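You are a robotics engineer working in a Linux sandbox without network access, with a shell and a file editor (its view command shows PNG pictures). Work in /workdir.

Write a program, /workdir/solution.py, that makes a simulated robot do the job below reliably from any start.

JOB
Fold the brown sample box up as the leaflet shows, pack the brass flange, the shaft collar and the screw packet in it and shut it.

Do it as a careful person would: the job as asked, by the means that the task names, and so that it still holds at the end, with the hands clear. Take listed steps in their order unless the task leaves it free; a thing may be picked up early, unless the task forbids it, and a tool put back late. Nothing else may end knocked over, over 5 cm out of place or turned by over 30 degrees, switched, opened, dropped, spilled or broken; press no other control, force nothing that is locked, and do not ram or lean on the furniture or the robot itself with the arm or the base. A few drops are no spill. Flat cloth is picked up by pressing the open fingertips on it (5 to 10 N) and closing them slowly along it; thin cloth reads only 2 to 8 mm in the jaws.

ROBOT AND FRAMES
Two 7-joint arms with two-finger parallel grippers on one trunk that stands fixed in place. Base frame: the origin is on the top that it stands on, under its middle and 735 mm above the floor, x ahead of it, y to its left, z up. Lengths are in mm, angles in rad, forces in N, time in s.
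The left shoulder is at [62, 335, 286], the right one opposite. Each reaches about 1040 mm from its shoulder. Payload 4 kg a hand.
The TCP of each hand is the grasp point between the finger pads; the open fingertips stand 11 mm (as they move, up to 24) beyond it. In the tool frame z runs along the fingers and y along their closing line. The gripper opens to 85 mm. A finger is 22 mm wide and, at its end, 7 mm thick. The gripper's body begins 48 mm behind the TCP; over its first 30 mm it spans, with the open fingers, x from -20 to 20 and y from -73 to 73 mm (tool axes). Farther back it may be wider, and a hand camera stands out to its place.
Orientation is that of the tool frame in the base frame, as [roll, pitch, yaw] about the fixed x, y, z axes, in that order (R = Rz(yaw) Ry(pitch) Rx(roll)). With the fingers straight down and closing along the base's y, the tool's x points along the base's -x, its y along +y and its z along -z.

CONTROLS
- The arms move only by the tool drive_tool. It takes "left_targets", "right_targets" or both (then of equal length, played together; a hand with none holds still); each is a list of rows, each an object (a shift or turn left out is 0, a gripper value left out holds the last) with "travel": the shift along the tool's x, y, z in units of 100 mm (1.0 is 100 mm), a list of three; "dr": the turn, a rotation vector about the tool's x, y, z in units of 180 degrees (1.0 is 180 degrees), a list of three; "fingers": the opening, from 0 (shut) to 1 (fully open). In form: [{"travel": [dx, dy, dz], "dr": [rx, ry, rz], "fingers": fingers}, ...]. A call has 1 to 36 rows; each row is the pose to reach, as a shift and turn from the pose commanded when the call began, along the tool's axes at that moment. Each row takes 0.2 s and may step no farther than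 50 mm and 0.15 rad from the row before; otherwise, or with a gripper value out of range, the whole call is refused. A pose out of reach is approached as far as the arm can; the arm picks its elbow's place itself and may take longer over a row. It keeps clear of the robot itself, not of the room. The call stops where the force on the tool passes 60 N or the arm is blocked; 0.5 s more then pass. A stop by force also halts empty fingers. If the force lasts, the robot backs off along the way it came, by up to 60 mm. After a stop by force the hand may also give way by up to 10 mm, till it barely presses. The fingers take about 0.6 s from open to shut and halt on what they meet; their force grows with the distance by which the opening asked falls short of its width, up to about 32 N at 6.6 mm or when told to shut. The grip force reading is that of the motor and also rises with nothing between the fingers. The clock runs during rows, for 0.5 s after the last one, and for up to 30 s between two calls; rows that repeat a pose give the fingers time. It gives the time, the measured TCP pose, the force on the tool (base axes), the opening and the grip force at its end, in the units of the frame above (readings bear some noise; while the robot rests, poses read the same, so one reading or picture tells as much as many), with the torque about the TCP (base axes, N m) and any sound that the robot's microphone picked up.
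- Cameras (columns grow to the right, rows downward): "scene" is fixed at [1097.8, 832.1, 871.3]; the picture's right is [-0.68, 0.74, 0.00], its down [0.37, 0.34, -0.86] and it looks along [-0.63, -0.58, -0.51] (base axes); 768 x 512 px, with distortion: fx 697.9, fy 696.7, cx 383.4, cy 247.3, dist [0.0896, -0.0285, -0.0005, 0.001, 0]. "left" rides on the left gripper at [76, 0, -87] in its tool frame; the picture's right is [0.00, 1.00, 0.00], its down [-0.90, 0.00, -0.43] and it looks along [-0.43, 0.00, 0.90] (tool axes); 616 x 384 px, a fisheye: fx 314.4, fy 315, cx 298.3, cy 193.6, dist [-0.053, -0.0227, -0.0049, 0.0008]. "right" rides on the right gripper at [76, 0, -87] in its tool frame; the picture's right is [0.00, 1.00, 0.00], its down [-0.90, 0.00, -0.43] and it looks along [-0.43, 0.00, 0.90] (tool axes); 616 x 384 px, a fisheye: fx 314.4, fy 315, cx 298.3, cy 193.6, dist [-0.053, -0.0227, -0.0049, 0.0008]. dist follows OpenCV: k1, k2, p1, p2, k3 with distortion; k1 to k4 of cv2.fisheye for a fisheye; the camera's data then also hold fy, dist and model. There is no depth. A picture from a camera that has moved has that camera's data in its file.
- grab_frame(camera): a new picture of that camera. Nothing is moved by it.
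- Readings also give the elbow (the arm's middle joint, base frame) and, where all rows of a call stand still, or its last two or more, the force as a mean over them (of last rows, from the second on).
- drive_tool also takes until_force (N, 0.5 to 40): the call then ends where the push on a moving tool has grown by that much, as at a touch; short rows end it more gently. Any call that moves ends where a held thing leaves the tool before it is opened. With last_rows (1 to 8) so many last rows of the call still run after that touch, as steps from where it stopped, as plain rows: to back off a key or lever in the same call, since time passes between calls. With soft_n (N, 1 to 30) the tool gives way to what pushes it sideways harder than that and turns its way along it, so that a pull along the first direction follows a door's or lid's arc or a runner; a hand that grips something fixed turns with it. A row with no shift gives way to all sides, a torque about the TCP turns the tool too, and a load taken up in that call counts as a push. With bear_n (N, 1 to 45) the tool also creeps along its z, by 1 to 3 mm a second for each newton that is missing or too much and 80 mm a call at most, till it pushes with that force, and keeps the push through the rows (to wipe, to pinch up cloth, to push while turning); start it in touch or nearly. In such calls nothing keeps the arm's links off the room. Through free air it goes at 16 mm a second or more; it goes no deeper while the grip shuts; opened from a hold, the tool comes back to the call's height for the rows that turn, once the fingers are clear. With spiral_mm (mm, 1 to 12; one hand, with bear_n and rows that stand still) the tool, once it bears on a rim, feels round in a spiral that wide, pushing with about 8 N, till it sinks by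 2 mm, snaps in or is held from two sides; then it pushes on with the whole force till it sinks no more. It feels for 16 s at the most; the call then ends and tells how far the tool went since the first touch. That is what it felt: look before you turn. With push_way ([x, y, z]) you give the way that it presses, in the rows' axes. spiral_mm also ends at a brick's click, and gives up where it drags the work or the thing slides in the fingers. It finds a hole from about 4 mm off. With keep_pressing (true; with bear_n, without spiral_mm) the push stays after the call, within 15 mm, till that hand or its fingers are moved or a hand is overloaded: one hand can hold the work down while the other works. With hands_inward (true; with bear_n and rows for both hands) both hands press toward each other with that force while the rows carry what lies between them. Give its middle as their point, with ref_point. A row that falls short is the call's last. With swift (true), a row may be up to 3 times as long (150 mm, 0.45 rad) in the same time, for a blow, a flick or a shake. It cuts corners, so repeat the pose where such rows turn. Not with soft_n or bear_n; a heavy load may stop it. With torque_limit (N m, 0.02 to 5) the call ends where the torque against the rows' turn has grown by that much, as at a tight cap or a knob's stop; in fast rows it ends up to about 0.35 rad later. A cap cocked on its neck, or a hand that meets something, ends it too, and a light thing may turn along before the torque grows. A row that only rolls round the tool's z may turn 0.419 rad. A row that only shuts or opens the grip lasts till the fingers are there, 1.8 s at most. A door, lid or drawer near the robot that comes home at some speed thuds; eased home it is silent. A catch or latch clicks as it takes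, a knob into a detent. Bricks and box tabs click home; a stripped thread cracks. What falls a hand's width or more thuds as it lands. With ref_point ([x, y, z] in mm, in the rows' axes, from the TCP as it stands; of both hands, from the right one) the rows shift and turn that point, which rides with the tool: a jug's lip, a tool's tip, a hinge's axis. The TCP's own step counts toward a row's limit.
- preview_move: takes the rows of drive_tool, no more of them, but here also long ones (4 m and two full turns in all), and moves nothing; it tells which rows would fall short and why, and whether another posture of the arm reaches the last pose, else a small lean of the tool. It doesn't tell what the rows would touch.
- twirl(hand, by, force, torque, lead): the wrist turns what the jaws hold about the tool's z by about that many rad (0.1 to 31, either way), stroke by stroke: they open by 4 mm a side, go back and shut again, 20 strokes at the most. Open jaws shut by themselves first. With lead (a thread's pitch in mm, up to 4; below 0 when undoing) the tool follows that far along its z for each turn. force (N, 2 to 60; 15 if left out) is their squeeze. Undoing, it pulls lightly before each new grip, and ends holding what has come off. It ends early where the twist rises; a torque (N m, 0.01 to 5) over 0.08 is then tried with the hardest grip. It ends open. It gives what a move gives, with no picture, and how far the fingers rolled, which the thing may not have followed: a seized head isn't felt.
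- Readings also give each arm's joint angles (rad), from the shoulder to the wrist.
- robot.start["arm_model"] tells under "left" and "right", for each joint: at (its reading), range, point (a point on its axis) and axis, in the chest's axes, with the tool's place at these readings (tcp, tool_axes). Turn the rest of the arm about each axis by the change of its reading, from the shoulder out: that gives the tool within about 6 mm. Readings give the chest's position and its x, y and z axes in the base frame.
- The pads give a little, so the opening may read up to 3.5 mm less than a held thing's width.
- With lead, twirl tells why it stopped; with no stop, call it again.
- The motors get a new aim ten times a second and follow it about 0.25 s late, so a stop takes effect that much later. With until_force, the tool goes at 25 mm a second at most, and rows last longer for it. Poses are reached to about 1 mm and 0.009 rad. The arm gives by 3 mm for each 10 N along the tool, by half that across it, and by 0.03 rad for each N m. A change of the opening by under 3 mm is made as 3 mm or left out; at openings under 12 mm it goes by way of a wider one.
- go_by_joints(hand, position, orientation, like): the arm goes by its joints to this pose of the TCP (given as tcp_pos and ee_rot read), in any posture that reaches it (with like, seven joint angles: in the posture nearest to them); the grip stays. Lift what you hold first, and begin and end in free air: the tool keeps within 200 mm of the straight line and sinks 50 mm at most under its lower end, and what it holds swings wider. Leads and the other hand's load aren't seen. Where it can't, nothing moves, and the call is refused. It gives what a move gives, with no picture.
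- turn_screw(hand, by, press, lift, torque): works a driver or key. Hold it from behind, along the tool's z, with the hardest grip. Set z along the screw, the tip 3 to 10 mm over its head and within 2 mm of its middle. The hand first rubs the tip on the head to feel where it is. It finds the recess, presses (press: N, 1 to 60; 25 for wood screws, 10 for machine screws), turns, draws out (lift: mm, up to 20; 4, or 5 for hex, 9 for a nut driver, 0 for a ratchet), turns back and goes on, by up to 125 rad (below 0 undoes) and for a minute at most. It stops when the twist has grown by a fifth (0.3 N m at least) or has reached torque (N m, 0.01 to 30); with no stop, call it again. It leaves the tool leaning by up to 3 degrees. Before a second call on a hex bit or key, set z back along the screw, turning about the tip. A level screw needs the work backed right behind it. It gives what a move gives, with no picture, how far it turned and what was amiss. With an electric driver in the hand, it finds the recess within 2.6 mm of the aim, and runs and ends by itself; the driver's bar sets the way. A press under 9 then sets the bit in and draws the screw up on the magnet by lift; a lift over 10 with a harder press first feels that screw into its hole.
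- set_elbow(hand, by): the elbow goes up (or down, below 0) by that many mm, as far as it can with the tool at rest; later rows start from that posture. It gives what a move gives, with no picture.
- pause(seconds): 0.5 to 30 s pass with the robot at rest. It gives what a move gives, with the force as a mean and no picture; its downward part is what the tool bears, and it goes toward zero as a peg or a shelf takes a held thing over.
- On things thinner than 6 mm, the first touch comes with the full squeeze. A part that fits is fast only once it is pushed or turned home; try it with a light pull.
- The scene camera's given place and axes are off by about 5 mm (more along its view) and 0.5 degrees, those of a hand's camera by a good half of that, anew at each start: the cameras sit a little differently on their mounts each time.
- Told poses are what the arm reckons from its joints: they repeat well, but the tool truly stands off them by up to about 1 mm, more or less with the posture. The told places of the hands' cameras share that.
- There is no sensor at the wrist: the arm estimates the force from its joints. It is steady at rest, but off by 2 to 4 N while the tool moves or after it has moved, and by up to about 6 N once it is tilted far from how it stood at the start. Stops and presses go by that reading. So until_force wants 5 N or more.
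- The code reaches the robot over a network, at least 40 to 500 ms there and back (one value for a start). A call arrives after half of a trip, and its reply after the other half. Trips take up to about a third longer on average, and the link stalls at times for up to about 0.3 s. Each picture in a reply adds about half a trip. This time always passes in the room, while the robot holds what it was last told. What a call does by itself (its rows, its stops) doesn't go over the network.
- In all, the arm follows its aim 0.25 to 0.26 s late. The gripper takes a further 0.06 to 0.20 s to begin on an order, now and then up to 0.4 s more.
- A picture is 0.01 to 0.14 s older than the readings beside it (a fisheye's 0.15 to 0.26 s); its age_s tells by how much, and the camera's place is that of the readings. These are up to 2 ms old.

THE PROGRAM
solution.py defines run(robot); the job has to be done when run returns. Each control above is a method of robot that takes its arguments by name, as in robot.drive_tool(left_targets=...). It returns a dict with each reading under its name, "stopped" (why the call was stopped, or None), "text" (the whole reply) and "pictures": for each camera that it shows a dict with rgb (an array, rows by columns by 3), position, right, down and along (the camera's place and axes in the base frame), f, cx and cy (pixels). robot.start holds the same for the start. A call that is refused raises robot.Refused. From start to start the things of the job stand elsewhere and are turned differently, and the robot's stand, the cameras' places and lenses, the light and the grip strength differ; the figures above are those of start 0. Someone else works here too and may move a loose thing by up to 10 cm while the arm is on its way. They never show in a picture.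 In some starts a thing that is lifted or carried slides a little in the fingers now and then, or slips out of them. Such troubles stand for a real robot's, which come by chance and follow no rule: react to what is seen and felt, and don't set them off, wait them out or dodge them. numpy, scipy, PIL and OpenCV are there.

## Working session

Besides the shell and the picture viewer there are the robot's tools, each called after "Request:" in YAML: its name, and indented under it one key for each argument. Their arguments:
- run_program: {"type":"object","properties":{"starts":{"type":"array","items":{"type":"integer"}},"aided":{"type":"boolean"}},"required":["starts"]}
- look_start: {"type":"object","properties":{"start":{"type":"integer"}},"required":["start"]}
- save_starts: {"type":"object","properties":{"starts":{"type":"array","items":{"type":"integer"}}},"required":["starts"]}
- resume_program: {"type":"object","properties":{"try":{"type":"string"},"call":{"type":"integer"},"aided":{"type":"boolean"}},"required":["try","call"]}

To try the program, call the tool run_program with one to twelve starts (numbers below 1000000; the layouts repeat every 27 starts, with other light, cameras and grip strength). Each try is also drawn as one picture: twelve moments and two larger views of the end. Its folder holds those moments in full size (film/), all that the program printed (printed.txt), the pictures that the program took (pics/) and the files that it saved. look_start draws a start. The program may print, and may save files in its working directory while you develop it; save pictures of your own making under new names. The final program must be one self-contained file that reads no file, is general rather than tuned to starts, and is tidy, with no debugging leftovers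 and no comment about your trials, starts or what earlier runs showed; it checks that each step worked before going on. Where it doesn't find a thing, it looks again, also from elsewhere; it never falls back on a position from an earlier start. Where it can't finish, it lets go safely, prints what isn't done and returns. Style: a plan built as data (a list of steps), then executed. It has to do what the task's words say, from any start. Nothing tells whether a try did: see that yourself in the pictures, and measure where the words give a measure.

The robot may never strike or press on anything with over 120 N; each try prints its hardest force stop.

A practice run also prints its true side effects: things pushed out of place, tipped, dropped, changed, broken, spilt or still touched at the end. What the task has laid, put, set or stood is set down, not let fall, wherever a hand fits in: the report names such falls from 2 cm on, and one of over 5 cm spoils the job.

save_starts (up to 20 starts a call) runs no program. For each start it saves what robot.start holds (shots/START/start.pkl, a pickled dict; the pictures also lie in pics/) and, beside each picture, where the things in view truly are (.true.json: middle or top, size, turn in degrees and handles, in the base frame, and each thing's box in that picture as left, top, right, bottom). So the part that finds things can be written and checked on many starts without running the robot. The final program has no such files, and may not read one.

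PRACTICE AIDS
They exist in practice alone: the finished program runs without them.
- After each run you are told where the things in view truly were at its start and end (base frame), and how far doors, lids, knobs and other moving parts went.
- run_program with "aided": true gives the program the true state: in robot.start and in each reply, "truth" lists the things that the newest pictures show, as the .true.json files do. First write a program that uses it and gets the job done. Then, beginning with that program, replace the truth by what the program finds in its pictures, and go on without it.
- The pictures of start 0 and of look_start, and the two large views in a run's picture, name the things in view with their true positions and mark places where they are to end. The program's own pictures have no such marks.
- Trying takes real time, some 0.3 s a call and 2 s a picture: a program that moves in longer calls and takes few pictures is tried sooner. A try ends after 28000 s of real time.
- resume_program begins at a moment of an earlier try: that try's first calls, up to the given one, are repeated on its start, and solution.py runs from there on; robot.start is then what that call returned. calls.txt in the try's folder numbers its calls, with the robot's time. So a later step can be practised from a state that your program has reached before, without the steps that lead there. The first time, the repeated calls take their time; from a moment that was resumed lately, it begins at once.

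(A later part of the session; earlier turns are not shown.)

```bash
cd /workdir && cat src/h_job.py
```

```text
# --------------------------------------------------------------------------------- the items

# In an item's frame the fingers close along y and the wrist leans toward x.
# widths: across y, and across x if that differs; low: how far down the fingertips may go;
# slot: its place in the box frame
Item = namedtuple("Item", "widths radius low slot most_lean")
ITEMS = {
    "brass flange": Item((28,), 22, 9, (-41, 17, 0), 30),
    "shaft collar": Item((40,), 20, 6, (42, 17, 180), 30),
    "screw packet": Item((55, 36), 30, 6, (0, -24, 90), 20),
}
Grasp = namedtuple("Grasp", "hand pose width lean")
LIFT, OVER_WALL, HOVER = 15, 52, 80


def grasps(item, most_lean, sides):
    """Ways to take an item, in its frame and with the fingers open; the most upright come first."""
    for lean, (side, width), hand, camera in product(range(0, most_lean + 1, 10), enumerate(item.widths[:sides]),
                                                     HANDS, (0, 180)):
        corner = (7 * cos(camera) * min(1, lean / 20), 0)
        pose = tip(0, 0, item.low + 4 * sin(lean), aim(camera, 0, lean), corner, width)
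        yield Grasp(hand, carried(pose, (0, 0, 90 * side))._replace(gap=width + 26), width, lean)


def item_balls(name, place, z=9):
    rim_points = heading(np.arange(0, 360, 45.0)) * (ITEMS[name].radius - 9)
    return np.c_[placed(rim_points + UP * z, place), np.full(8, 9.0)]


def load_of(name, grasp):
    """Balls over the item in the hand, in the tool frame."""
    balls = item_balls(name, (0, 0, 0))
    return np.c_[(balls[:, :3] - grasp.pose.p) @ grasp.pose.R, balls[:, 3]]


def within(inner, outer):
    """A place that is given in the frame of another place (or of several), in the base frame."""
    return placed([(*inner[:2], 0)], outer)[..., 0, :] + UP * (inner[2] + outer[..., 2:])


# ----------------------------------------------------------------------------------- the job

# from where to look at a spot: how far round, back and up; the best come first
VIEWPOINTS = sorted(product(range(-180, 180, 20), (30, 80, 140), (165, 210, OVERHEAD)),
                    key=lambda point: abs(point[0]) + point[1] / 2 + point[2] / 2)


class Job:
    """What is known of the box and the items, and the steps that work on them."""

    def __init__(self, robot):
        self.room = Room()
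        self.arms = Arms(robot, self.room)
        self.mounts = {camera: np.zeros(6) for camera in HANDS}
        self.tints, self.overviews, self.planner = {}, [], None
        self.place, self.angles = None, {}
        self.bending = {}, {}  # angles before and after a fold whose outcome has not been seen yet
        self.items, self.packed = {}, {}  # places in the base frame; places in the box frame
        self.in_hand = None  # the item being moved, until it is seen where it should be

    # looking

    def view(self, camera):
        in_the_way = np.vstack([ROBOT] + [self.arms.balls(hand) for hand in HANDS])
        return View(camera, self.arms.picture(camera), self.mounts, self.tints, in_the_way)

    def note_things(self, but=None):
        """Tell the arms what to keep clear of."""
        points = placed(box_points(self.angles, 12), self.place)
        self.items.update({name: within(slot, self.place) for name, slot in self.packed.items()})
        balls = [item_balls(name, place) for name, place in self.items.items() if name != but]
        self.arms.things = np.vstack([np.c_[points, np.full(len(points), 2.0)], *balls])

    def look_at(self, hand, spot, bearing):
        """A view of a spot on the table, from as near to that bearing as the hand can go."""
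        options = [carried(Pose(np.array([back, 0, z]), aim(0), 85.0), (*spot[:2], bearing + turned))
                   for turned, back, z in VIEWPOINTS]
        pose = next((pose for pose in options if self.arms.leeway(hand, [pose])[:ARM].min() > 12), None)
        if pose:
            self.arms.travel(hand, pose)
        return self.view(hand)

    def look_round(self, attempt, place=None):
        middle = within((0, 30, 0), self.place if place is None else place)
        return [self.look_at(hand, middle, SIDE[hand] * (80, 20, 130)[attempt % 3]) for hand in HANDS]

    def sightings(self, views):
        """Fits of the box, also as rocked over: in these views, then in others, searching ever more widely."""
        place = self.place
        for attempt in range(5):
            fit = fit_fold(views, place, self.angles, *self.bending)
            yield fit
            if attempt and self.angles.get("floor") and "floor" not in self.bending[1]:
                rocked = {**self.angles, "floor": 0, "back wall": self.angles["floor"]}
                yield fit_fold(views, search_box(views, rocked, self.place, 120, 40), rocked, *self.bending)
            views = self.overview(0) if attempt == 3 else self.look_round(attempt, place if attempt > 1 else None)
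            place = search_box(views, fit.angles, self.place, *((280, 92) if attempt else (120, 40)))
        yield fit_fold(views, place, self.angles, *self.bending)

    def locate(self, views):
        """Find the box anew; gives how far off it was."""
        fit = next(filter(sound, self.sightings(views)), None)
        if not fit:
            raise Trouble("the box is not to be seen")
        moved = apart(fit.place, self.place) + abs(fit.angles.get("floor", 0) - self.angles.get("floor", 0))
        self.place, self.angles, self.bending = fit.place, fit.angles, ({}, {})
        self.note_things()
        return moved

    def box_is_gone(self, *hands):
        """A quick check, with the hands where they are, that the box's outline is where it was."""
        edges = [find_edges(self.view(hand), self.place, self.angles, 4) for hand in hands]
        return sum(len(e.missed) - 0.3 * len(e.panel) for e in edges) > 10

    def find(self, name, views=()):
        """Find an item near where it was, else by looking there from other sides, else anywhere."""
        for attempt in range(4):
            if name in self.items:
                cells = grid(*[np.arange(c - 150, c + 150, 2) for c in self.items[name][:2]])
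                if attempt or not views:
                    hand = "left" if self.items[name][1] > 0 else "right"
                    views = [self.look_at(hand, self.items[name], SIDE[hand] * (0, 60, -60, 120)[attempt])]
            if attempt == 3 or name not in self.items:
                views, cells = views if attempt == 0 and views else self.overview(attempt), table_cells(2)
            found = find_item(name, views, cells)
            if found is not None:
                self.items[name] = found
                self.note_things()
                return found
        raise Trouble(f"the {name} is not to be seen")

    def overview(self, attempt):
        """Views from high up: first over the middle, then from beside and ahead of each arm."""
        views = []
        for bearing, roll in (-30, 30), (95, 0), (35, 35):
            for hand, side in SIDE.items():
                self.arms.travel(hand, upright(hand, side * bearing, OVERHEAD, side * (roll - 25 * attempt)))
                views.append(self.view(hand))
        return views

    # getting ready

    def unfold_arms(self):
        for hand in sorted(HANDS, key=lambda hand: SIDE[hand] * self.arms.told[hand].p[1]):
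            self.arms.unfold(hand)

    def survey(self):
        """Find the flat blank, map the table round it and find the items."""
        for attempt in range(3):
            self.overviews = self.overview(attempt)
            views = self.overviews[:2]
            place = fit_box(views, search_box(views, {}, (180, 0, 0), 300, 180), {}).place
            edges = [find_edges(view, place, {}, 10) for view in views]
            if sum(len(e.panel) - 2 * len(e.missed) for e in edges) > 60:
                self.place = place
                self.room.learn(self.overviews, self.place)
                for name in ITEMS:
                    self.find(name, self.overviews)
                return
        raise Trouble("the blank is not to be seen")

    def calibrate(self):
        """Learn from the flat blank how the hands' cameras sit on their mounts."""
        views = self.look_round(1) + self.look_round(0)
        self.place = fit_box(views[-2:], search_box(views[-2:], {}, self.place, 120, 40), {}).place
        views += [view for view in self.overviews if apart(fit_box([view], self.place, {}).place, self.place) < 12]
        fit = fit_box(views, self.place, {}, (10, 5, 3, 3), HANDS)
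        if not sound(fit):
            for mount in self.mounts.values():
                mount[:] = 0
            raise Trouble("the views of the blank disagree")
        self.place = fit.place
        self.note_things()

    def lay_out(self):
        """Choose the box's place for each fold; for packing, both hands should reach all slots with ease."""
        efforts = [np.min([self.effort(grasp, within(item.slot, PLACES))
                           for grasp in grasps(item, 20, 1) if grasp.hand == hand], 0)
                   for item, hand in product(ITEMS.values(), HANDS)]
        self.planner = Planner(self.room, FOLDS, self.place, np.sum(efforts, 0))

    # moving the box

    def bring(self, k):
        """Slide the box to where fold k can be made; gives the best way and the working hand."""
        for attempt in range(10):
            self.clear_table(k)
            margins = self.planner.fold_margins(k, self.place[None])[..., 0]
            planned = self.planner.slides(k, self.place)
            slides, flat = planned or [self.planner.nudge(k, self.place)], not self.planner.before[k]
            will_do = margins.max() > (8 if flat else 3) - attempt and (attempt or flat or not planned)
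            if will_do or apart(slides[-1].places[-1], self.place) < 3:
                i, j = np.unravel_index(np.argmax(margins.clip(None, 14)), margins.shape)
                return self.planner.folds[k].ways[i], HANDS[j]
            if flat:
                self.shift_blank(slides[0].places[-1])
            else:
                for slide in slides:
                    self.slide(slide)
        raise Trouble("the box cannot be brought within reach")

    def slide(self, slide):
        """Pinch a side wall and slide the box along these places."""
        arms, hand, grip = self.arms, slide.hand, slide.grip
        above = raised(grip, HOVER)._replace(gap=36.0)
        arms.travel(hand, carried(above, self.place))
        if self.locate([self.view(hand)]) > 8:
            raise Trouble("the box has been moved")
        path = [carried(grip, place) for place in slide.places]
        cloud = (thinned(box_points(self.angles), 25) - grip.p) @ grip.R
        arms.make_room(hand, path, 50, np.c_[cloud, np.zeros(len(cloud))])
        arms.arrive(hand, carried(above, self.place))
        arms.move(hand, [carried(raised(above, z - HOVER), self.place) for z in (30, 15, 0)])
        if arms.grip(hand, 0) > 9:
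            raise Trouble("the fingers caught more than the side wall")
        arms.move(hand, path + path[-1:], step=30)
        self.place = slide.places[-1]
        arms.grip(hand, 26)
        arms.move(hand, [raised(arms.told[hand], HOVER)])
        self.note_things()
        self.locate(self.look_round(0))

    def shift_blank(self, goal):
        """Take the flat blank a stretch toward goal and see where it has got to."""
        way, angle = goal[:2] - self.place[:2], wrap(goal[2] - self.place[2])
        change = self.drag(way) if norm(way) > 2.5 * abs(angle) else self.shove(np.clip(angle, -15, 15))
        views = self.look_round(0)
        self.place = search_box(views, {}, self.place + change, 80, 32)
        self.locate(views)

    def shove(self, angle):
        """Turn the blank by pushing a side edge with a fingertip, far from the blank's middle."""
        options, edges = [], ((119.5, -88), (121, -40), (109, 165), (109, 190))
        for (x, y), hand, camera in product(edges, HANDS, range(0, 360, 90)):
            lever, rest = y - BLANK_MIDDLE[1], x + (7 if camera % 180 else 11)
            depth, side = np.radians(abs(angle)) * (120**2 + lever**2) / abs(lever), np.sign(angle * lever)
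            poses = landing(lambda z: tip(side * (rest + 8), y, z, aim(camera))).poses
            poses += [tip(side * (rest - depth + back), y, z, aim(camera))
                      for back, z in ((0, -0.7), (4, 0), (4, 100))]
            path = [carried(pose, self.place) for pose in poses]
            balls = np.vstack([hand_balls(pose) for pose in path])
            margin = min(self.room.margin(hand, poses, self.place[None])[0],
                         self.room.read(self.room.table, tip_of(path[0])) - 10,
                         *(ball_gap(balls, item_balls(name, place)) for name, place in self.items.items()))
            options.append((depth + shortfall(margin), margin, hand, path))
        _, margin, hand, path = min(options, key=lambda option: option[0])
        if margin < 0:
            raise Trouble("no hand can turn the blank")
        self.arms.make_room(hand, path, 30)
        self.arms.arrive(hand, path[0])
        self.arms.move(hand, path[1:-3])
        self.arms.move(hand, path[-3:-1], step=6)
        self.arms.move(hand, path[-1:])
        return UP * angle

    def drag(self, way):
        """Draw the blank along with a fingertip on it, which slips about as far."""
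        stroke = np.r_[way * min(1.7, 110 / norm(way)), 0]
        spots = placed(grid(np.arange(-50, 51, 10), np.arange(-110, 211, 20), [0]).reshape(-1, 3), self.place)
        lever = spots - placed([BLANK_MIDDLE], self.place)
        cost = (np.abs(np.cross(lever, stroke)[:, 2]) - 0.15 * lever @ stroke) / norm(stroke)
        starts = np.repeat(spots - stroke / 5, 12, 0) + np.outer(np.tile(np.arange(0, 360, 30), len(spots)), UP)
        options = []
        for hand, lean, camera in product(HANDS, (0, 20), (0, 180)):
            pose = tip(0, 0, CARD + 5 + 11 * sin(lean), aim(camera, 0, lean))
            margin = np.min([self.room.margin(hand, [pose, raised(pose, HOVER)], starts + stroke * part)
                             for part in (0, 0.5, 1)], 0)
            margin[self.room.read(self.room.table, at_height(starts + stroke, 0)) < 10] = -99
            total = np.repeat(cost, 12) + lean / 4 + shortfall(margin + 4)
            options.append((total.min(), hand, carried(pose, starts[np.argmin(total)])))
        _, hand, pose = min(options, key=lambda option: option[0])
        self.arms.make_room(hand, [pose, pose._replace(p=pose.p + stroke)], 30)
        self.arms.arrive(hand, raised(pose, HOVER))
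        self.arms.move(hand, [raised(pose, 15), pose])
        self.arms.press(hand, 10)
        down = self.arms.told[hand]
        self.arms.move(hand, [down._replace(p=down.p + stroke)], step=12, bear_n=10,
                       push_way=(down.R.T @ -UP).tolist())
        self.arms.move(hand, [raised(self.arms.told[hand], HOVER)])
        return 0.6 * stroke

    # moving the items

    def pick_margins(self, name, grasp, places):
        self.note_things(but=name)
        margins, things = self.reach_of(grasp, places), self.arms.things[self.arms.things[:, 2] > 6]
        for i in np.flatnonzero(margins > 0):
            margins[i] = min(margins[i], ball_gap(hand_balls(carried(grasp.pose, places[i])), things) + 8)
        return margins

    def picks(self, name, most_lean, sides, askew=0):
        """Grasps that reach the item where it lies, each with the item's yaw that suits it best.

        A round item has any yaw; an oblong one turns straight in fingers that close on it a little askew.
        """
        item, (x, y, yaw) = ITEMS[name], self.items[name]
        places = np.array([(x, y, yaw + a) for a in range(0, 360, 15)
                           if len(item.widths) == 1 or abs(wrap(2 * a)) <= 2 * askew])
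        for grasp in grasps(item, most_lean, sides):
            margins = self.pick_margins(name, grasp, places)
            if margins.max() > 5:
                yield grasp, places[np.argmax(margins)]

    def take(self, name, grasp, source):
        """Look at the item from just above, grip it, check its width and lift it a little."""
        arms, hand, before = self.arms, grasp.hand, self.items[name]
        arms.travel(hand, carried(raised(grasp.pose, HOVER), source))
        found = self.find(name, [self.view(hand)])
        source = np.r_[found[:2], source[2] + wrap(2 * (found[2] - before[2])) / 2]
        if norm((found - before)[:2]) > 25 or self.pick_margins(name, grasp, source[None]) < 2:
            raise Trouble(f"the {name} has been moved")
        arms.arrive(hand, carried(raised(grasp.pose, HOVER), source))
        self.in_hand = name
        arms.move(hand, [carried(raised(grasp.pose, z), source) for z in (30, 12, 4, 0)])
        if not -6 < arms.grip(hand, 0) - grasp.width < 4:
            raise Trouble(f"the {name} is not rightly in the fingers")
        arms.load[hand] = load_of(name, grasp)
        arms.move(hand, [raised(arms.told[hand], LIFT)])

    def approach_tray(self, hand, high):
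        """Take the load, just over the table, to under the last free one of these poses outside the tray.

        Gives that pose's number, and how far a touch on the table shows the load to have slid in the fingers.
        """
        arms = self.arms
        low = [raised(pose, LIFT - OVER_WALL) for pose in high]
        outside = takewhile(lambda pose: not self.in_tray(tip_of(pose), 20), low)
        last = max((i for i, pose in enumerate(outside) if (arms.leeway(hand, [pose]) > (0, 5, 0, 12, 0)).all()),
                   default=0)
        route = arms.route(hand, low[0], [low[last]])
        if not route or max(pose.p[2] for pose in route) > high[0].p[2]:
            last, route = 0, []
        arms.move(hand, route)
        arms.lower(hand, LIFT)
        sag = np.clip(arms.measured(hand).p[2] - (low[last].p[2] - LIFT), 0, 12)
        arms.move(hand, [raised(low[last], sag)])
        arms.told[hand] = arms.measured(hand)._replace(gap=0.0)
        return last, sag

    def lift_in(self, hand, down):
        """Lift the load only as much as the wall asks, and only while the box is seen to be there."""
        arms, ends = self.arms, (raised(self.arms.told[hand], OVER_WALL - LIFT), raised(down, OVER_WALL - CARD))
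        arms.make_room(hand, glide(hand, *ends), 30)
        high = [ends[0], *arms.way_to(hand, *ends, things=0)]
        last, sag = self.approach_tray(hand, high)
        high = [raised(pose, sag) for pose in high]
        for ahead, back in (([high[last], *high[last:]], high[last::-1]),
                            ([raised(down, 20), raised(down, LIFT)], high[::-1])):
            if self.box_is_gone(*HANDS):
                arms.move(hand, back[:1] + back)
                raise Trouble("the box has been moved")
            arms.move(hand, ahead)

    def transfer(self, name, grasp, source, target, floor=0.0):
        """Move an item to a place on the table, or on the box's floor."""
        arms, hand = self.arms, grasp.hand
        down = carried(raised(grasp.pose, floor), target)._replace(gap=0.0)
        self.take(name, grasp, source)
        try:
            if floor:
                self.lift_in(hand, down)
            else:
                arms.arrive(hand, raised(down, LIFT))
        finally:
            self.items[name] = np.r_[tip_of(arms.told[hand])[:2], target[2]]
        if arms.measured(hand).gap < grasp.width - 8:
            raise Trouble(f"the {name} has slipped out")
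        arms.set_down(hand, LIFT + 0.5)
        arms.move(hand, [raised(arms.told[hand], HOVER)])
        arms.grip(hand, grasp.pose.gap)
        self.find(name, [self.view(hand)])
        self.in_hand = None

    def in_box(self, name):
        """An item's place in the box frame."""
        x, y, yaw = self.items[name]
        return np.r_[in_box_frame(np.array([x, y, 0]), self.place)[:2], yaw - self.place[2]]

    def in_tray(self, spot, beyond=0):
        return (np.abs(in_box_frame(at_height(spot, 0), self.place)[:2]) - beyond < (65, 50)).all()

    def reach_of(self, grasp, places):
        return self.room.margin(grasp.hand, [grasp.pose, raised(grasp.pose, HOVER)], places)

    def effort(self, grasp, places):
        """Leaning, reaching across or back and having little leeway all count against a grasp."""
        return (3 * grasp.lean + 2 * np.maximum(0, -SIDE[grasp.hand] * places[:, 1])
                + 2 * np.maximum(0, 120 - places[:, 0]) + shortfall(self.reach_of(grasp, places) - 2))

    def carrying_leeway(self, way, name, grasp, source, target):
        ends = [carried(raised(grasp.pose, LIFT), end) for end in (source, target)]
        return self.arms.leeway(grasp.hand, way(grasp.hand, *ends), load_of(name, grasp))

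    def park(self, name, swept, tray):
        """Move an item to a spot that the box will not cover and from which it can go into the tray."""
        item, slot = ITEMS[name], within(ITEMS[name].slot, tray)
        free = (swept > item.radius + 28) & (self.room.table > 45) & (self.room.field[..., 2] > 55)
        for other in set(self.items) - {name}:
            free &= norm(self.room.cells[..., :2] - self.items[other][:2]) > 90
        cells = self.room.cells[::4, ::4][free[::4, ::4]]
        spots = (cells[:, None] + np.outer(np.arange(0, 360, 30), UP)).reshape(-1, 3)
        packing = list(grasps(item, item.most_lean, 1))
        efforts = np.array([self.effort(grasp, spots) + self.effort(grasp, slot[None]) for grasp in packing])
        later = (efforts.min(0) + norm(spots[:, :2] - tray[:2]) / 3
                 + shortfall((self.room.read(swept, spots) - item.radius) / 3))
        picks = (list(self.picks(name, lean, 2, askew)) for lean, askew in ((50, 0), (60, 15), (60, 30)))
        options = []
        for grasp, source in next(filter(None, picks), []):
            cost = (self.effort(grasp, source[None]) + norm(spots[:, :2] - source[:2]) / 2
                    + self.effort(grasp, spots) + later)
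            options += [(cost[i], grasp, source, i) for i in np.argsort(cost)[:180:3]]
        if not options:
            raise Trouble(f"the {name} is out of reach")

        def with_detours(option):
            cost, grasp, source, i = option
            barred = (self.carrying_leeway(way, name, grasp, source, spots[i])[:ARM].min() < 5
                      for way in (glide, over_the_top))
            onward = self.carrying_leeway(glide, name, packing[np.argmin(efforts[:, i])], spots[i], slot)
            return cost + 400 * sum(takewhile(bool, barred)) + 400 * (onward[:THINGS].min() < 0)

        _, grasp, source, i = min(sorted(options, key=lambda option: option[0])[:300], key=with_detours)
        self.transfer(name, grasp, source, spots[i])
        if norm((self.items[name] - spots[i])[:2]) > 12:
            raise Trouble(f"the {name} did not arrive")

    def clear_table(self, k):
        """Park the items that lie in the way of the folds from k on."""
        swept, tray = self.planner.swept(range(k, LID), self.place)
        for name in sorted(set(ITEMS) - set(self.packed), key=lambda name: -self.items[name][0]):
            if self.room.read(swept, at_height(self.items[name], 0)) < ITEMS[name].radius + 17:
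                self.park(name, swept, tray)

    # the steps

    def fold(self, k):
        """Make fold k, unless it is seen to be made already."""
        fold = self.planner.folds[k]

        def lacking():
            return [name for name, least in fold.least.items() if self.angles.get(name, 0) < least]

        if lacking():
            self.arms.clicks = 0
            if BACK_WALL < k < RIGHTING:
                self.fold(BACK_WALL)  # in case the box has rocked off its lid
        if lacking() or self.arms.clicks < fold.tabs:
            way, worker = self.bring(k)
            hands = {"hold": OTHER[worker], "work": worker}
            self.hover(hands, way)
            if self.locate([self.view(hand) for hand in HANDS]) > 8:
                raise Trouble("the box has been moved")
            self.hover(hands, way)
            self.perform(hands, way[:1])
            if self.box_is_gone(worker):
                raise Trouble("the box has been moved")
            self.bending = self.planner.before[k], fold.angles
            self.perform(hands, way[1:])
            if self.arms.clicks < fold.tabs:
                raise Trouble("the tabs have not clicked home")
            self.locate([self.view(hand) for hand in HANDS])
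        if lacking():
            name = lacking()[0]
            raise Trouble(f"the {name} stands at {self.angles[name]:.0f} degrees only")

    def perform(self, hands, strokes):
        arms = self.arms
        for stroke in strokes:
            if not (stroke.seeks_slots and arms.clicks >= 2):
                arms.move(hands[stroke.role], [carried(pose, self.place) for pose in stroke.poses], stroke.step)
            if stroke.press:
                arms.press(hands[stroke.role], stroke.press)
            if stroke.dwell:
                arms.wait(stroke.dwell)

    def hover(self, hands, way):
        """Take both hands to where their first strokes begin."""
        goals = {hand: carried(poses_of(way, role)[0], self.place) for role, hand in hands.items()}
        for hand, goal in [*goals.items()] * 2:
            now = self.arms.told[hand]
            if norm(now.p - goal.p) > 8 or norm(now.R[:, 0] - goal.R[:, 0]) > 0.1:
                self.arms.travel(hand, goal)
        if any(norm(self.arms.told[hand].p - goal.p) > 8 for hand, goal in goals.items()):
            raise Trouble("the hands are in each other's way")

    def pack(self, name):
        """Take an item to its slot in the tray and see that it lies there."""
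        def off_slot():
            return norm((self.in_box(name) - ITEMS[name].slot)[:2])

        if off_slot() > 12 and self.put_in(name):
            self.locate([self.view(hand) for hand in HANDS])
            if off_slot() > 12:
                raise Trouble(f"the {name} is not where it belongs")
        self.packed[name] = self.in_box(name)

    def put_in(self, name):
        """Move an item into its slot, by way of a handier spot where it lies awkwardly.

        Gives False for an item that lies elsewhere in the tray and cannot be taken hold of there.
        """
        item = ITEMS[name]
        if max(self.reach_of(grasp, within(item.slot, self.place)[None]) for grasp in grasps(item, 20, 1)) < 5:
            self.bring(PACKING)
        target = within(item.slot, self.place)
        for least in (0, -999):
            options = [(self.effort(grasp, np.array([source, target])).sum(), grasp, source)
                       for grasp, source in self.picks(name, item.most_lean, 1)
                       if self.reach_of(grasp, target[None]) > 3
                       and self.carrying_leeway(glide, name, grasp, source, target)[:THINGS].min() > least]
            if options:
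                self.transfer(name, *min(options, key=lambda option: option[0])[1:], target, CARD)
                return True
            if self.in_tray(self.items[name]):
                return False
            self.park(name, *self.planner.swept(range(LID, LID), self.place))
        raise Trouble(f"no hand can take the {name} to its place")

    def stand_back(self):
        for hand in HANDS:
            self.arms.travel(hand, AT_EASE[hand])

    def let_go(self):
        """Set down or release whatever is held, and lift both hands clear; the pressing one last."""
        arms = self.arms
        for hand in sorted(HANDS, key=lambda hand: arms.reply[hand + "_wrist_force"][2]):
            pose = arms.told[hand] = arms.measured(hand)
            if len(arms.load[hand]) and pose.gap > 20:
                arms.told[hand] = pose._replace(gap=0.0)
                arms.set_down(hand, tip_of(pose)[2] - 4)
            elif pose.gap > 2 and tip_of(pose)[2] < FREE_AIR:
                arms.grip(hand, min(85, pose.gap + 12))
            arms.load[hand] = np.zeros((0, 4))
            arms.move(hand, [raised(arms.told[hand], max(0, 120 - tip_of(pose)[2]))], step=20)

    def recover(self):
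        """Let go, and see where the box and the item last handled are now."""
        self.let_go()
        if self.planner:
            self.locate(self.look_round(0))
        if self.in_hand:
            self.find(self.in_hand)
            self.in_hand = None


TRIES = 8
PLAN = [
    ("unfold the arms", Job.unfold_arms),
    ("find the blank and the items", Job.survey),
    ("check the cameras", Job.calibrate),
    ("choose where to fold", Job.lay_out),
    *[(f"fold the {FOLDS[k].name}", Job.fold, k) for k in range(RIGHTING)],
    ("set the box back on its floor", Job.fold, RIGHTING),
    ("bring the tray within reach", Job.bring, PACKING),
    *[(f"pack the {name}", Job.pack, name) for name in ITEMS],
    ("shut the lid", Job.fold, LID),
    ("take the hands away", Job.stand_back),
]
```

```bash
cd /workdir && cat src/g_plan.py src/i_run.py src/c_box.py
```

```text
# ------------------------------------------------------------------- where the box should lie

LATTICE = grid(np.arange(80, 321, 20), np.arange(-180, 181, 20), np.arange(-180, 180, 10))
PLACES = LATTICE.reshape(-1, 3)
PINCH_COST = 500.0  # taking hold of the box counts as much as sliding it this far
STEPS = [step for step in product((-1, 0, 1), repeat=3) if step > (0, 0, 0)]
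# no grip: the flat blank is dragged, or shoved round; steps: how it can go in the lattice; price: per mm
Means = namedtuple("Means", "hand grip steps price")
Slide = namedtuple("Slide", "hand grip places")


def apart(a, b):
    """How far two places differ, about in mm at the box's rim."""
    return np.hypot(norm((a - b)[..., :2]), 2.5 * wrap((a - b)[..., 2]))


def nearest_place(place):
    return int(np.argmin(apart(PLACES, place)))


def shortfall(margin):
    """The cost of a margin: none when it is ample, steep when it is nearly or quite used up."""
    return 5 * np.maximum(16 - margin, 0)**2 + 3000 * (margin < 0)


def means_to_slide(angles):
    """Either hand may pinch an upright side wall, if there is one."""
    sides = [side for side in ("right", "left") if angles.get(side + " side")]
    pinches = [Means(hand, on_side_wall(-76 * SIDE[side], angles.get("floor", 0), camera), STEPS, 1)
               for hand, side, camera in product(HANDS, sides, (90, -90))]
    drags, shoves = [step for step in STEPS if not step[2]], STEPS[:1]
    return pinches or [Means(None, None, drags, 5), Means(None, None, shoves, 12)]


def way_margins(room, ways, places):
    """For each way, each hand as the working one and each place: the least leeway of both arms."""
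    known, margins = {}, np.zeros((len(ways), 2, len(places)))

    def margin_of(hand, poses):
        key = hand, np.array([np.r_[pose.p, pose.R[:, 0]] for pose in poses]).tobytes()
        if key not in known:
            known[key] = room.margin(hand, poses, places)
        return known[key]

    def from_above(hand, poses, where):
        """Points over the upper arm, the forearm, the wrist and the hand's widest part."""
        wrists, housings = (placed(thinned(np.array(points), 70), where)[..., :2] for points in (
            [wrist_of(pose) for pose in poses], [pose.p + pose.R @ (70, 0, -153) for pose in poses]))
        upper, fore = (np.concatenate([SHOULDER[hand][:2] * (1 - part) + wrists * part for part in parts], 1)
                       for parts in ((0, 0.12), (0.55, 0.7, 0.85)))
        return upper, fore, wrists, housings

    for (i, way), (j, worker) in product(enumerate(ways), enumerate(HANDS)):
        roles = (worker, poses_of(way, "work")), (OTHER[worker], poses_of(way, "hold"))
        borne = [tip_of(stroke.poses[-1]) for stroke in way if stroke.press or stroke.dwell]
        margin = np.min([margin_of(*role) for role in roles]
                        + [room.read(room.table, placed(borne, places)).min(1) - 8], 0)
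        live = margin > -20
        arms = [from_above(*role, places[live]) for role in roles]
        for (upper, fore, _, _), (_, other_fore, wrists, housings) in arms, arms[::-1]:
            for a, b, least in ((fore, other_fore, 120), (fore, wrists, 100),
                                (upper, wrists, 100), (upper, housings, 100)):
                margin[live] = np.minimum(margin[live], norm(a[:, :, None] - b[:, None]).min((1, 2)) - least)
        margins[i, j] = margin
    return margins


def box_margin(room, angles, places):
    """How well the box lies at each place: on the table, and clear of all that stands there."""
    points = thinned(box_points(angles), 15)
    standing = placed(np.r_[points[points[:, 2] > 8], [(0, 0, 30)]], places)
    weight = placed([(0, 0, 0), (0, 50, 0)], places)
    return np.min([room.read(room.field, standing).min(1), room.read(room.table, weight).min(1) - 45,
                   room.read(room.tall, placed(points, places)).min(1)], 0)


class Planner:
    """Finds the places for all folds that need the least sliding, working back from the last fold."""

    def __init__(self, room, folds, place, packing_cost):
        self.room, self.costs, self.onward = room, {}, {}
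        later = self.work_back(folds, [LID], np.zeros(len(PLACES)))
        later = self.work_back(folds, range(2, LID), later + packing_cost)
        orders = folds, [folds[1], folds[0], *folds[2:]]  # either side wall may come first
        best = min(orders, key=lambda order: self.work_back(order, (0, 1), later)[nearest_place(place)])
        self.work_back(best, (0, 1), later)

    def work_back(self, folds, steps, cost):
        """The cost of each place before these folds, from that of each place after them."""
        self.folds, self.before = folds, [{}]
        for fold in folds:
            self.before.append({**self.before[-1], **fold.angles})
        for k in reversed(steps):
            key = k, folds[k].name
            if key not in self.costs:
                margin = self.fold_margins(k, PLACES).max((0, 1))
                near_edge = np.maximum(130 - self.room.read(self.room.table, PLACES), 0)
                self.costs[key] = shortfall(margin) * np.where(margin < 0, 100, 1) + near_edge
            cost = self.spread(k, cost + self.costs[key])
        return cost

    def fold_margins(self, k, places):
        """Like way_margins for fold k, with the leeway of the box itself."""
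        stages = [part_way(*self.before[k:k + 2], part) for part in self.folds[k].stages]
        lying = np.min([box_margin(self.room, angles, places) for angles in stages], 0)
        margins = np.tile(lying, (len(self.folds[k].ways), 2, 1))
        live = lying > -20
        margins[..., live] = np.minimum(way_margins(self.room, self.folds[k].ways, places[live]), lying[live])
        return margins

    def spread(self, k, cost):
        """The cost of each place, if the box may first be slid from there to a cheaper one."""
        count, angles = len(PLACES), self.before[k]
        means = means_to_slide(angles)
        under_robot = self.room.read(self.room.field, placed(thinned(box_points(angles), 25), PLACES)).min(1)
        toll = 1 + shortfall(box_margin(self.room, angles, PLACES) + 6) / 100 + (under_robot < 0)
        nodes, goal = np.arange(count).reshape(LATTICE.shape[:3]), count * (len(means) + 1)
        edges = [(np.full(count, goal), np.arange(count), cost + 1)]
        for layer, (hand, grip, steps, rate) in enumerate(means, 1):
            margin = self.room.margin(hand, [grip._replace(gap=30)], PLACES) if grip else np.full(count, 99)
            free = np.flatnonzero(margin > 2)
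            edges.append((free, free + layer * count, PINCH_COST / 2 + shortfall(margin[free]) / 4))
            for step in steps:
                other = np.roll(nodes, step, (0, 1, 2)).ravel()[free]
                length = apart(PLACES[free], PLACES[other])
                ok = (margin[other] > 2) & (length < 40)
                price = length * np.maximum(toll[free], toll[other]) * rate
                edges.append((free[ok] + layer * count, other[ok] + layer * count, price[ok]))
        a, b, price = (np.concatenate(part) for part in zip(*edges))
        graph = sparse.csr_matrix((price, (a, b)), (goal + 1,) * 2)
        total, self.onward[k] = dijkstra(graph, directed=False, indices=goal, return_predecessors=True)
        return total[:count]

    def slides(self, k, place):
        """The slides that take the box from place to where fold k is best made."""
        node, slides, last_layer = nearest_place(place), [], 0
        while self.onward[k][node] >= 0:
            layer, spot = divmod(node, len(PLACES))
            if layer and not last_layer:
                slides.append(Slide(*means_to_slide(self.before[k])[layer - 1][:2], []))
            if layer:
                slides[-1].places.append(PLACES[spot])
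            node, last_layer = self.onward[k][node], layer
        return slides

    def nudge(self, k, place):
        """A slide to the nearest of the places that were weighed."""
        goal = PLACES[nearest_place(place)]
        best = max(means_to_slide(self.before[k]), key=lambda means: means.grip is None or self.room.margin(
            means.hand, [means.grip], np.array([place, goal])).min())
        return Slide(best.hand, best.grip, [goal])

    def swept(self, steps, place):
        """Distance of each table cell from all that box and fingers cover in these folds, and the last place."""
        mask = self.room.mask(box_points(self.before[steps.start], 12), [place])
        for k in steps:
            places = [place] + [spot for slide in self.slides(k, place) for spot in slide.places]
            place = places[-1]
            tips = np.array([tip_of(pose) for way in self.folds[k].ways for pose in poses_of(way, "work")])
            mask |= self.room.mask(box_points(self.before[k], 12), places)
            mask |= self.room.mask(tips[tips[:, 2] < 30], [place])
        return distance_to(cv2.morphologyEx(mask, cv2.MORPH_CLOSE, disc(130))), place


def attempt_step(job, what, step, *arguments):
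    """Do one step of the plan; after any trouble, let go, look again and begin it anew."""
    for attempt in range(TRIES):
        try:
            if attempt:
                job.recover()
            step(job, *arguments)
            return True
        except (Trouble, ValueError, cv2.error) as trouble:
            print(f"Trying to {what}: {trouble}.")
    return False


def run(robot):
    job = Job(robot)
    for number, entry in enumerate(PLAN):
        if not attempt_step(job, *entry):
            attempt_step(job, "let go", Job.let_go)
            print("Not done:", "; ".join(entry[0] for entry in PLAN[number:]))
            return
    print("The box is folded, packed and shut.")


# ----------------------------------------------------------------------------------- the box

Panel = namedtuple("Panel", "parent hinge out outline")  # out: the way it lies from its crease


def strip(y0, y1, half0, half1):
    return [(-half0, y0), (half0, y0), (half1, y1), (-half1, y1)]


def box_panels():
    """The panels of the flat blank, each after the one that it hangs on.

    Floor and back wall share a crease; either may lie on the table, and the other's angle is taken from that.
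    """
    panels = {
        "floor": Panel(None, (0, 61.5), -90, strip(-61.5, 61.5, 76.5, 76.5)),
        "front wall": Panel("floor", (0, -61.5), -90, strip(-61.5, -106.5, 76.5, 76.5)),
        "wall top": Panel("front wall", (0, -106.5), -90, strip(-106.5, -113, 74, 74)),
        "inner wall": Panel("wall top", (0, -113), -90, strip(-113, -157, 73, 72)),
        "back wall": Panel(None, (0, 61.5), 90, strip(61.5, 106.5, 76.5, 76.5)),
        "lid": Panel("back wall", (0, 106.5), 90, strip(106.5, 219.5, 72.5, 72.5)),
        "lid flap": Panel("lid", (0, 219.5), 90, strip(219.5, 257, 66.5, 56)),
    }
    paired = {
        "side": Panel("floor", (76.5, 0), 0, [(76.5, -58.5), (121, -58.5), (121, 58.5), (76.5, 58.5)]),
        "front ear": Panel("side", (99, -58.5), -90,
                           [(79.5, -58.5), (119.5, -58.5), (119.5, -99), (109.5, -117), (79.5, -117)]),
        "back ear": Panel("side", (99, 58.5), 90,
                          [(79.5, 58.5), (119.5, 58.5), (119.5, 93), (109.5, 111), (79.5, 111)]),
        "lid wing": Panel("lid", (72.5, 176), 0, [(72.5, 113), (80, 115), (92, 126), (102, 140),
                                                  (109, 154), (109, 198), (72.5, 213)]),
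        "tab": Panel("inner wall", (41, -157), -90, [(25, -157), (58, -157), (58, -160), (25, -160)]),
    }
    for (side, s), (name, p) in product((("right ", 1), ("left ", -1)), paired.items()):
        panels[side + name] = Panel(side + p.parent if p.parent in paired else p.parent,
                                    (s * p.hinge[0], p.hinge[1]), p.out if s > 0 else 180 - p.out,
                                    [(s * x, y) for x, y in p.outline])
    return panels


PANELS = box_panels()
CARD = 3.0  # its thickness
BLANK_MIDDLE = (0, 35, 0)


def panel_frames(angles):
    """For each panel, the matrix (3, 4) that takes its flat points to their folded places."""
    frames = {}
    for name, panel in PANELS.items():
        own = np.eye(4)
        if angles.get(name):
            pivot = np.array([*panel.hinge, CARD / 2])
            own[:3, :3] = turn(heading(panel.out - 90) * angles[name])
            own[:3, 3] = pivot - own[:3, :3] @ pivot
        frames[name] = frames[panel.parent] @ own if panel.parent else own[:3]
    return frames


def part_way(old, new, part):
    return {name: old.get(name, 0) + (angle - old.get(name, 0)) * part for name, angle in new.items()}


def rim(name, spacing, z):
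    """Points round a flat panel (homogeneous), and the directions of the edges they lie on."""
    corners = np.array(PANELS[name].outline, float)
    points, ways = [], []
    for a, b in zip(corners, np.roll(corners, -1, 0)):
        count = int(norm(b - a) / spacing + 0.5)
        points += [[*(a + (b - a) * (i + 0.5) / count), z, 1] for i in range(count)]
        ways += [[*(b - a) / norm(b - a), 0, 0]] * count
    return np.reshape(points, (-1, 4)), np.reshape(ways, (-1, 4))


def slab(name):
    """The corners (homogeneous) of a flat panel's two faces."""
    return np.array([(x, y, z, 1) for x, y in PANELS[name].outline for z in (0, CARD)])


def box_points(angles, spacing=28):
    """A sparse cloud over the edges of all panels, in the box frame."""
    return np.vstack([np.r_[slab(name)[::2], rim(name, spacing, 0)[0]] @ frame.T
                      for name, frame in panel_frames(angles).items()])
```

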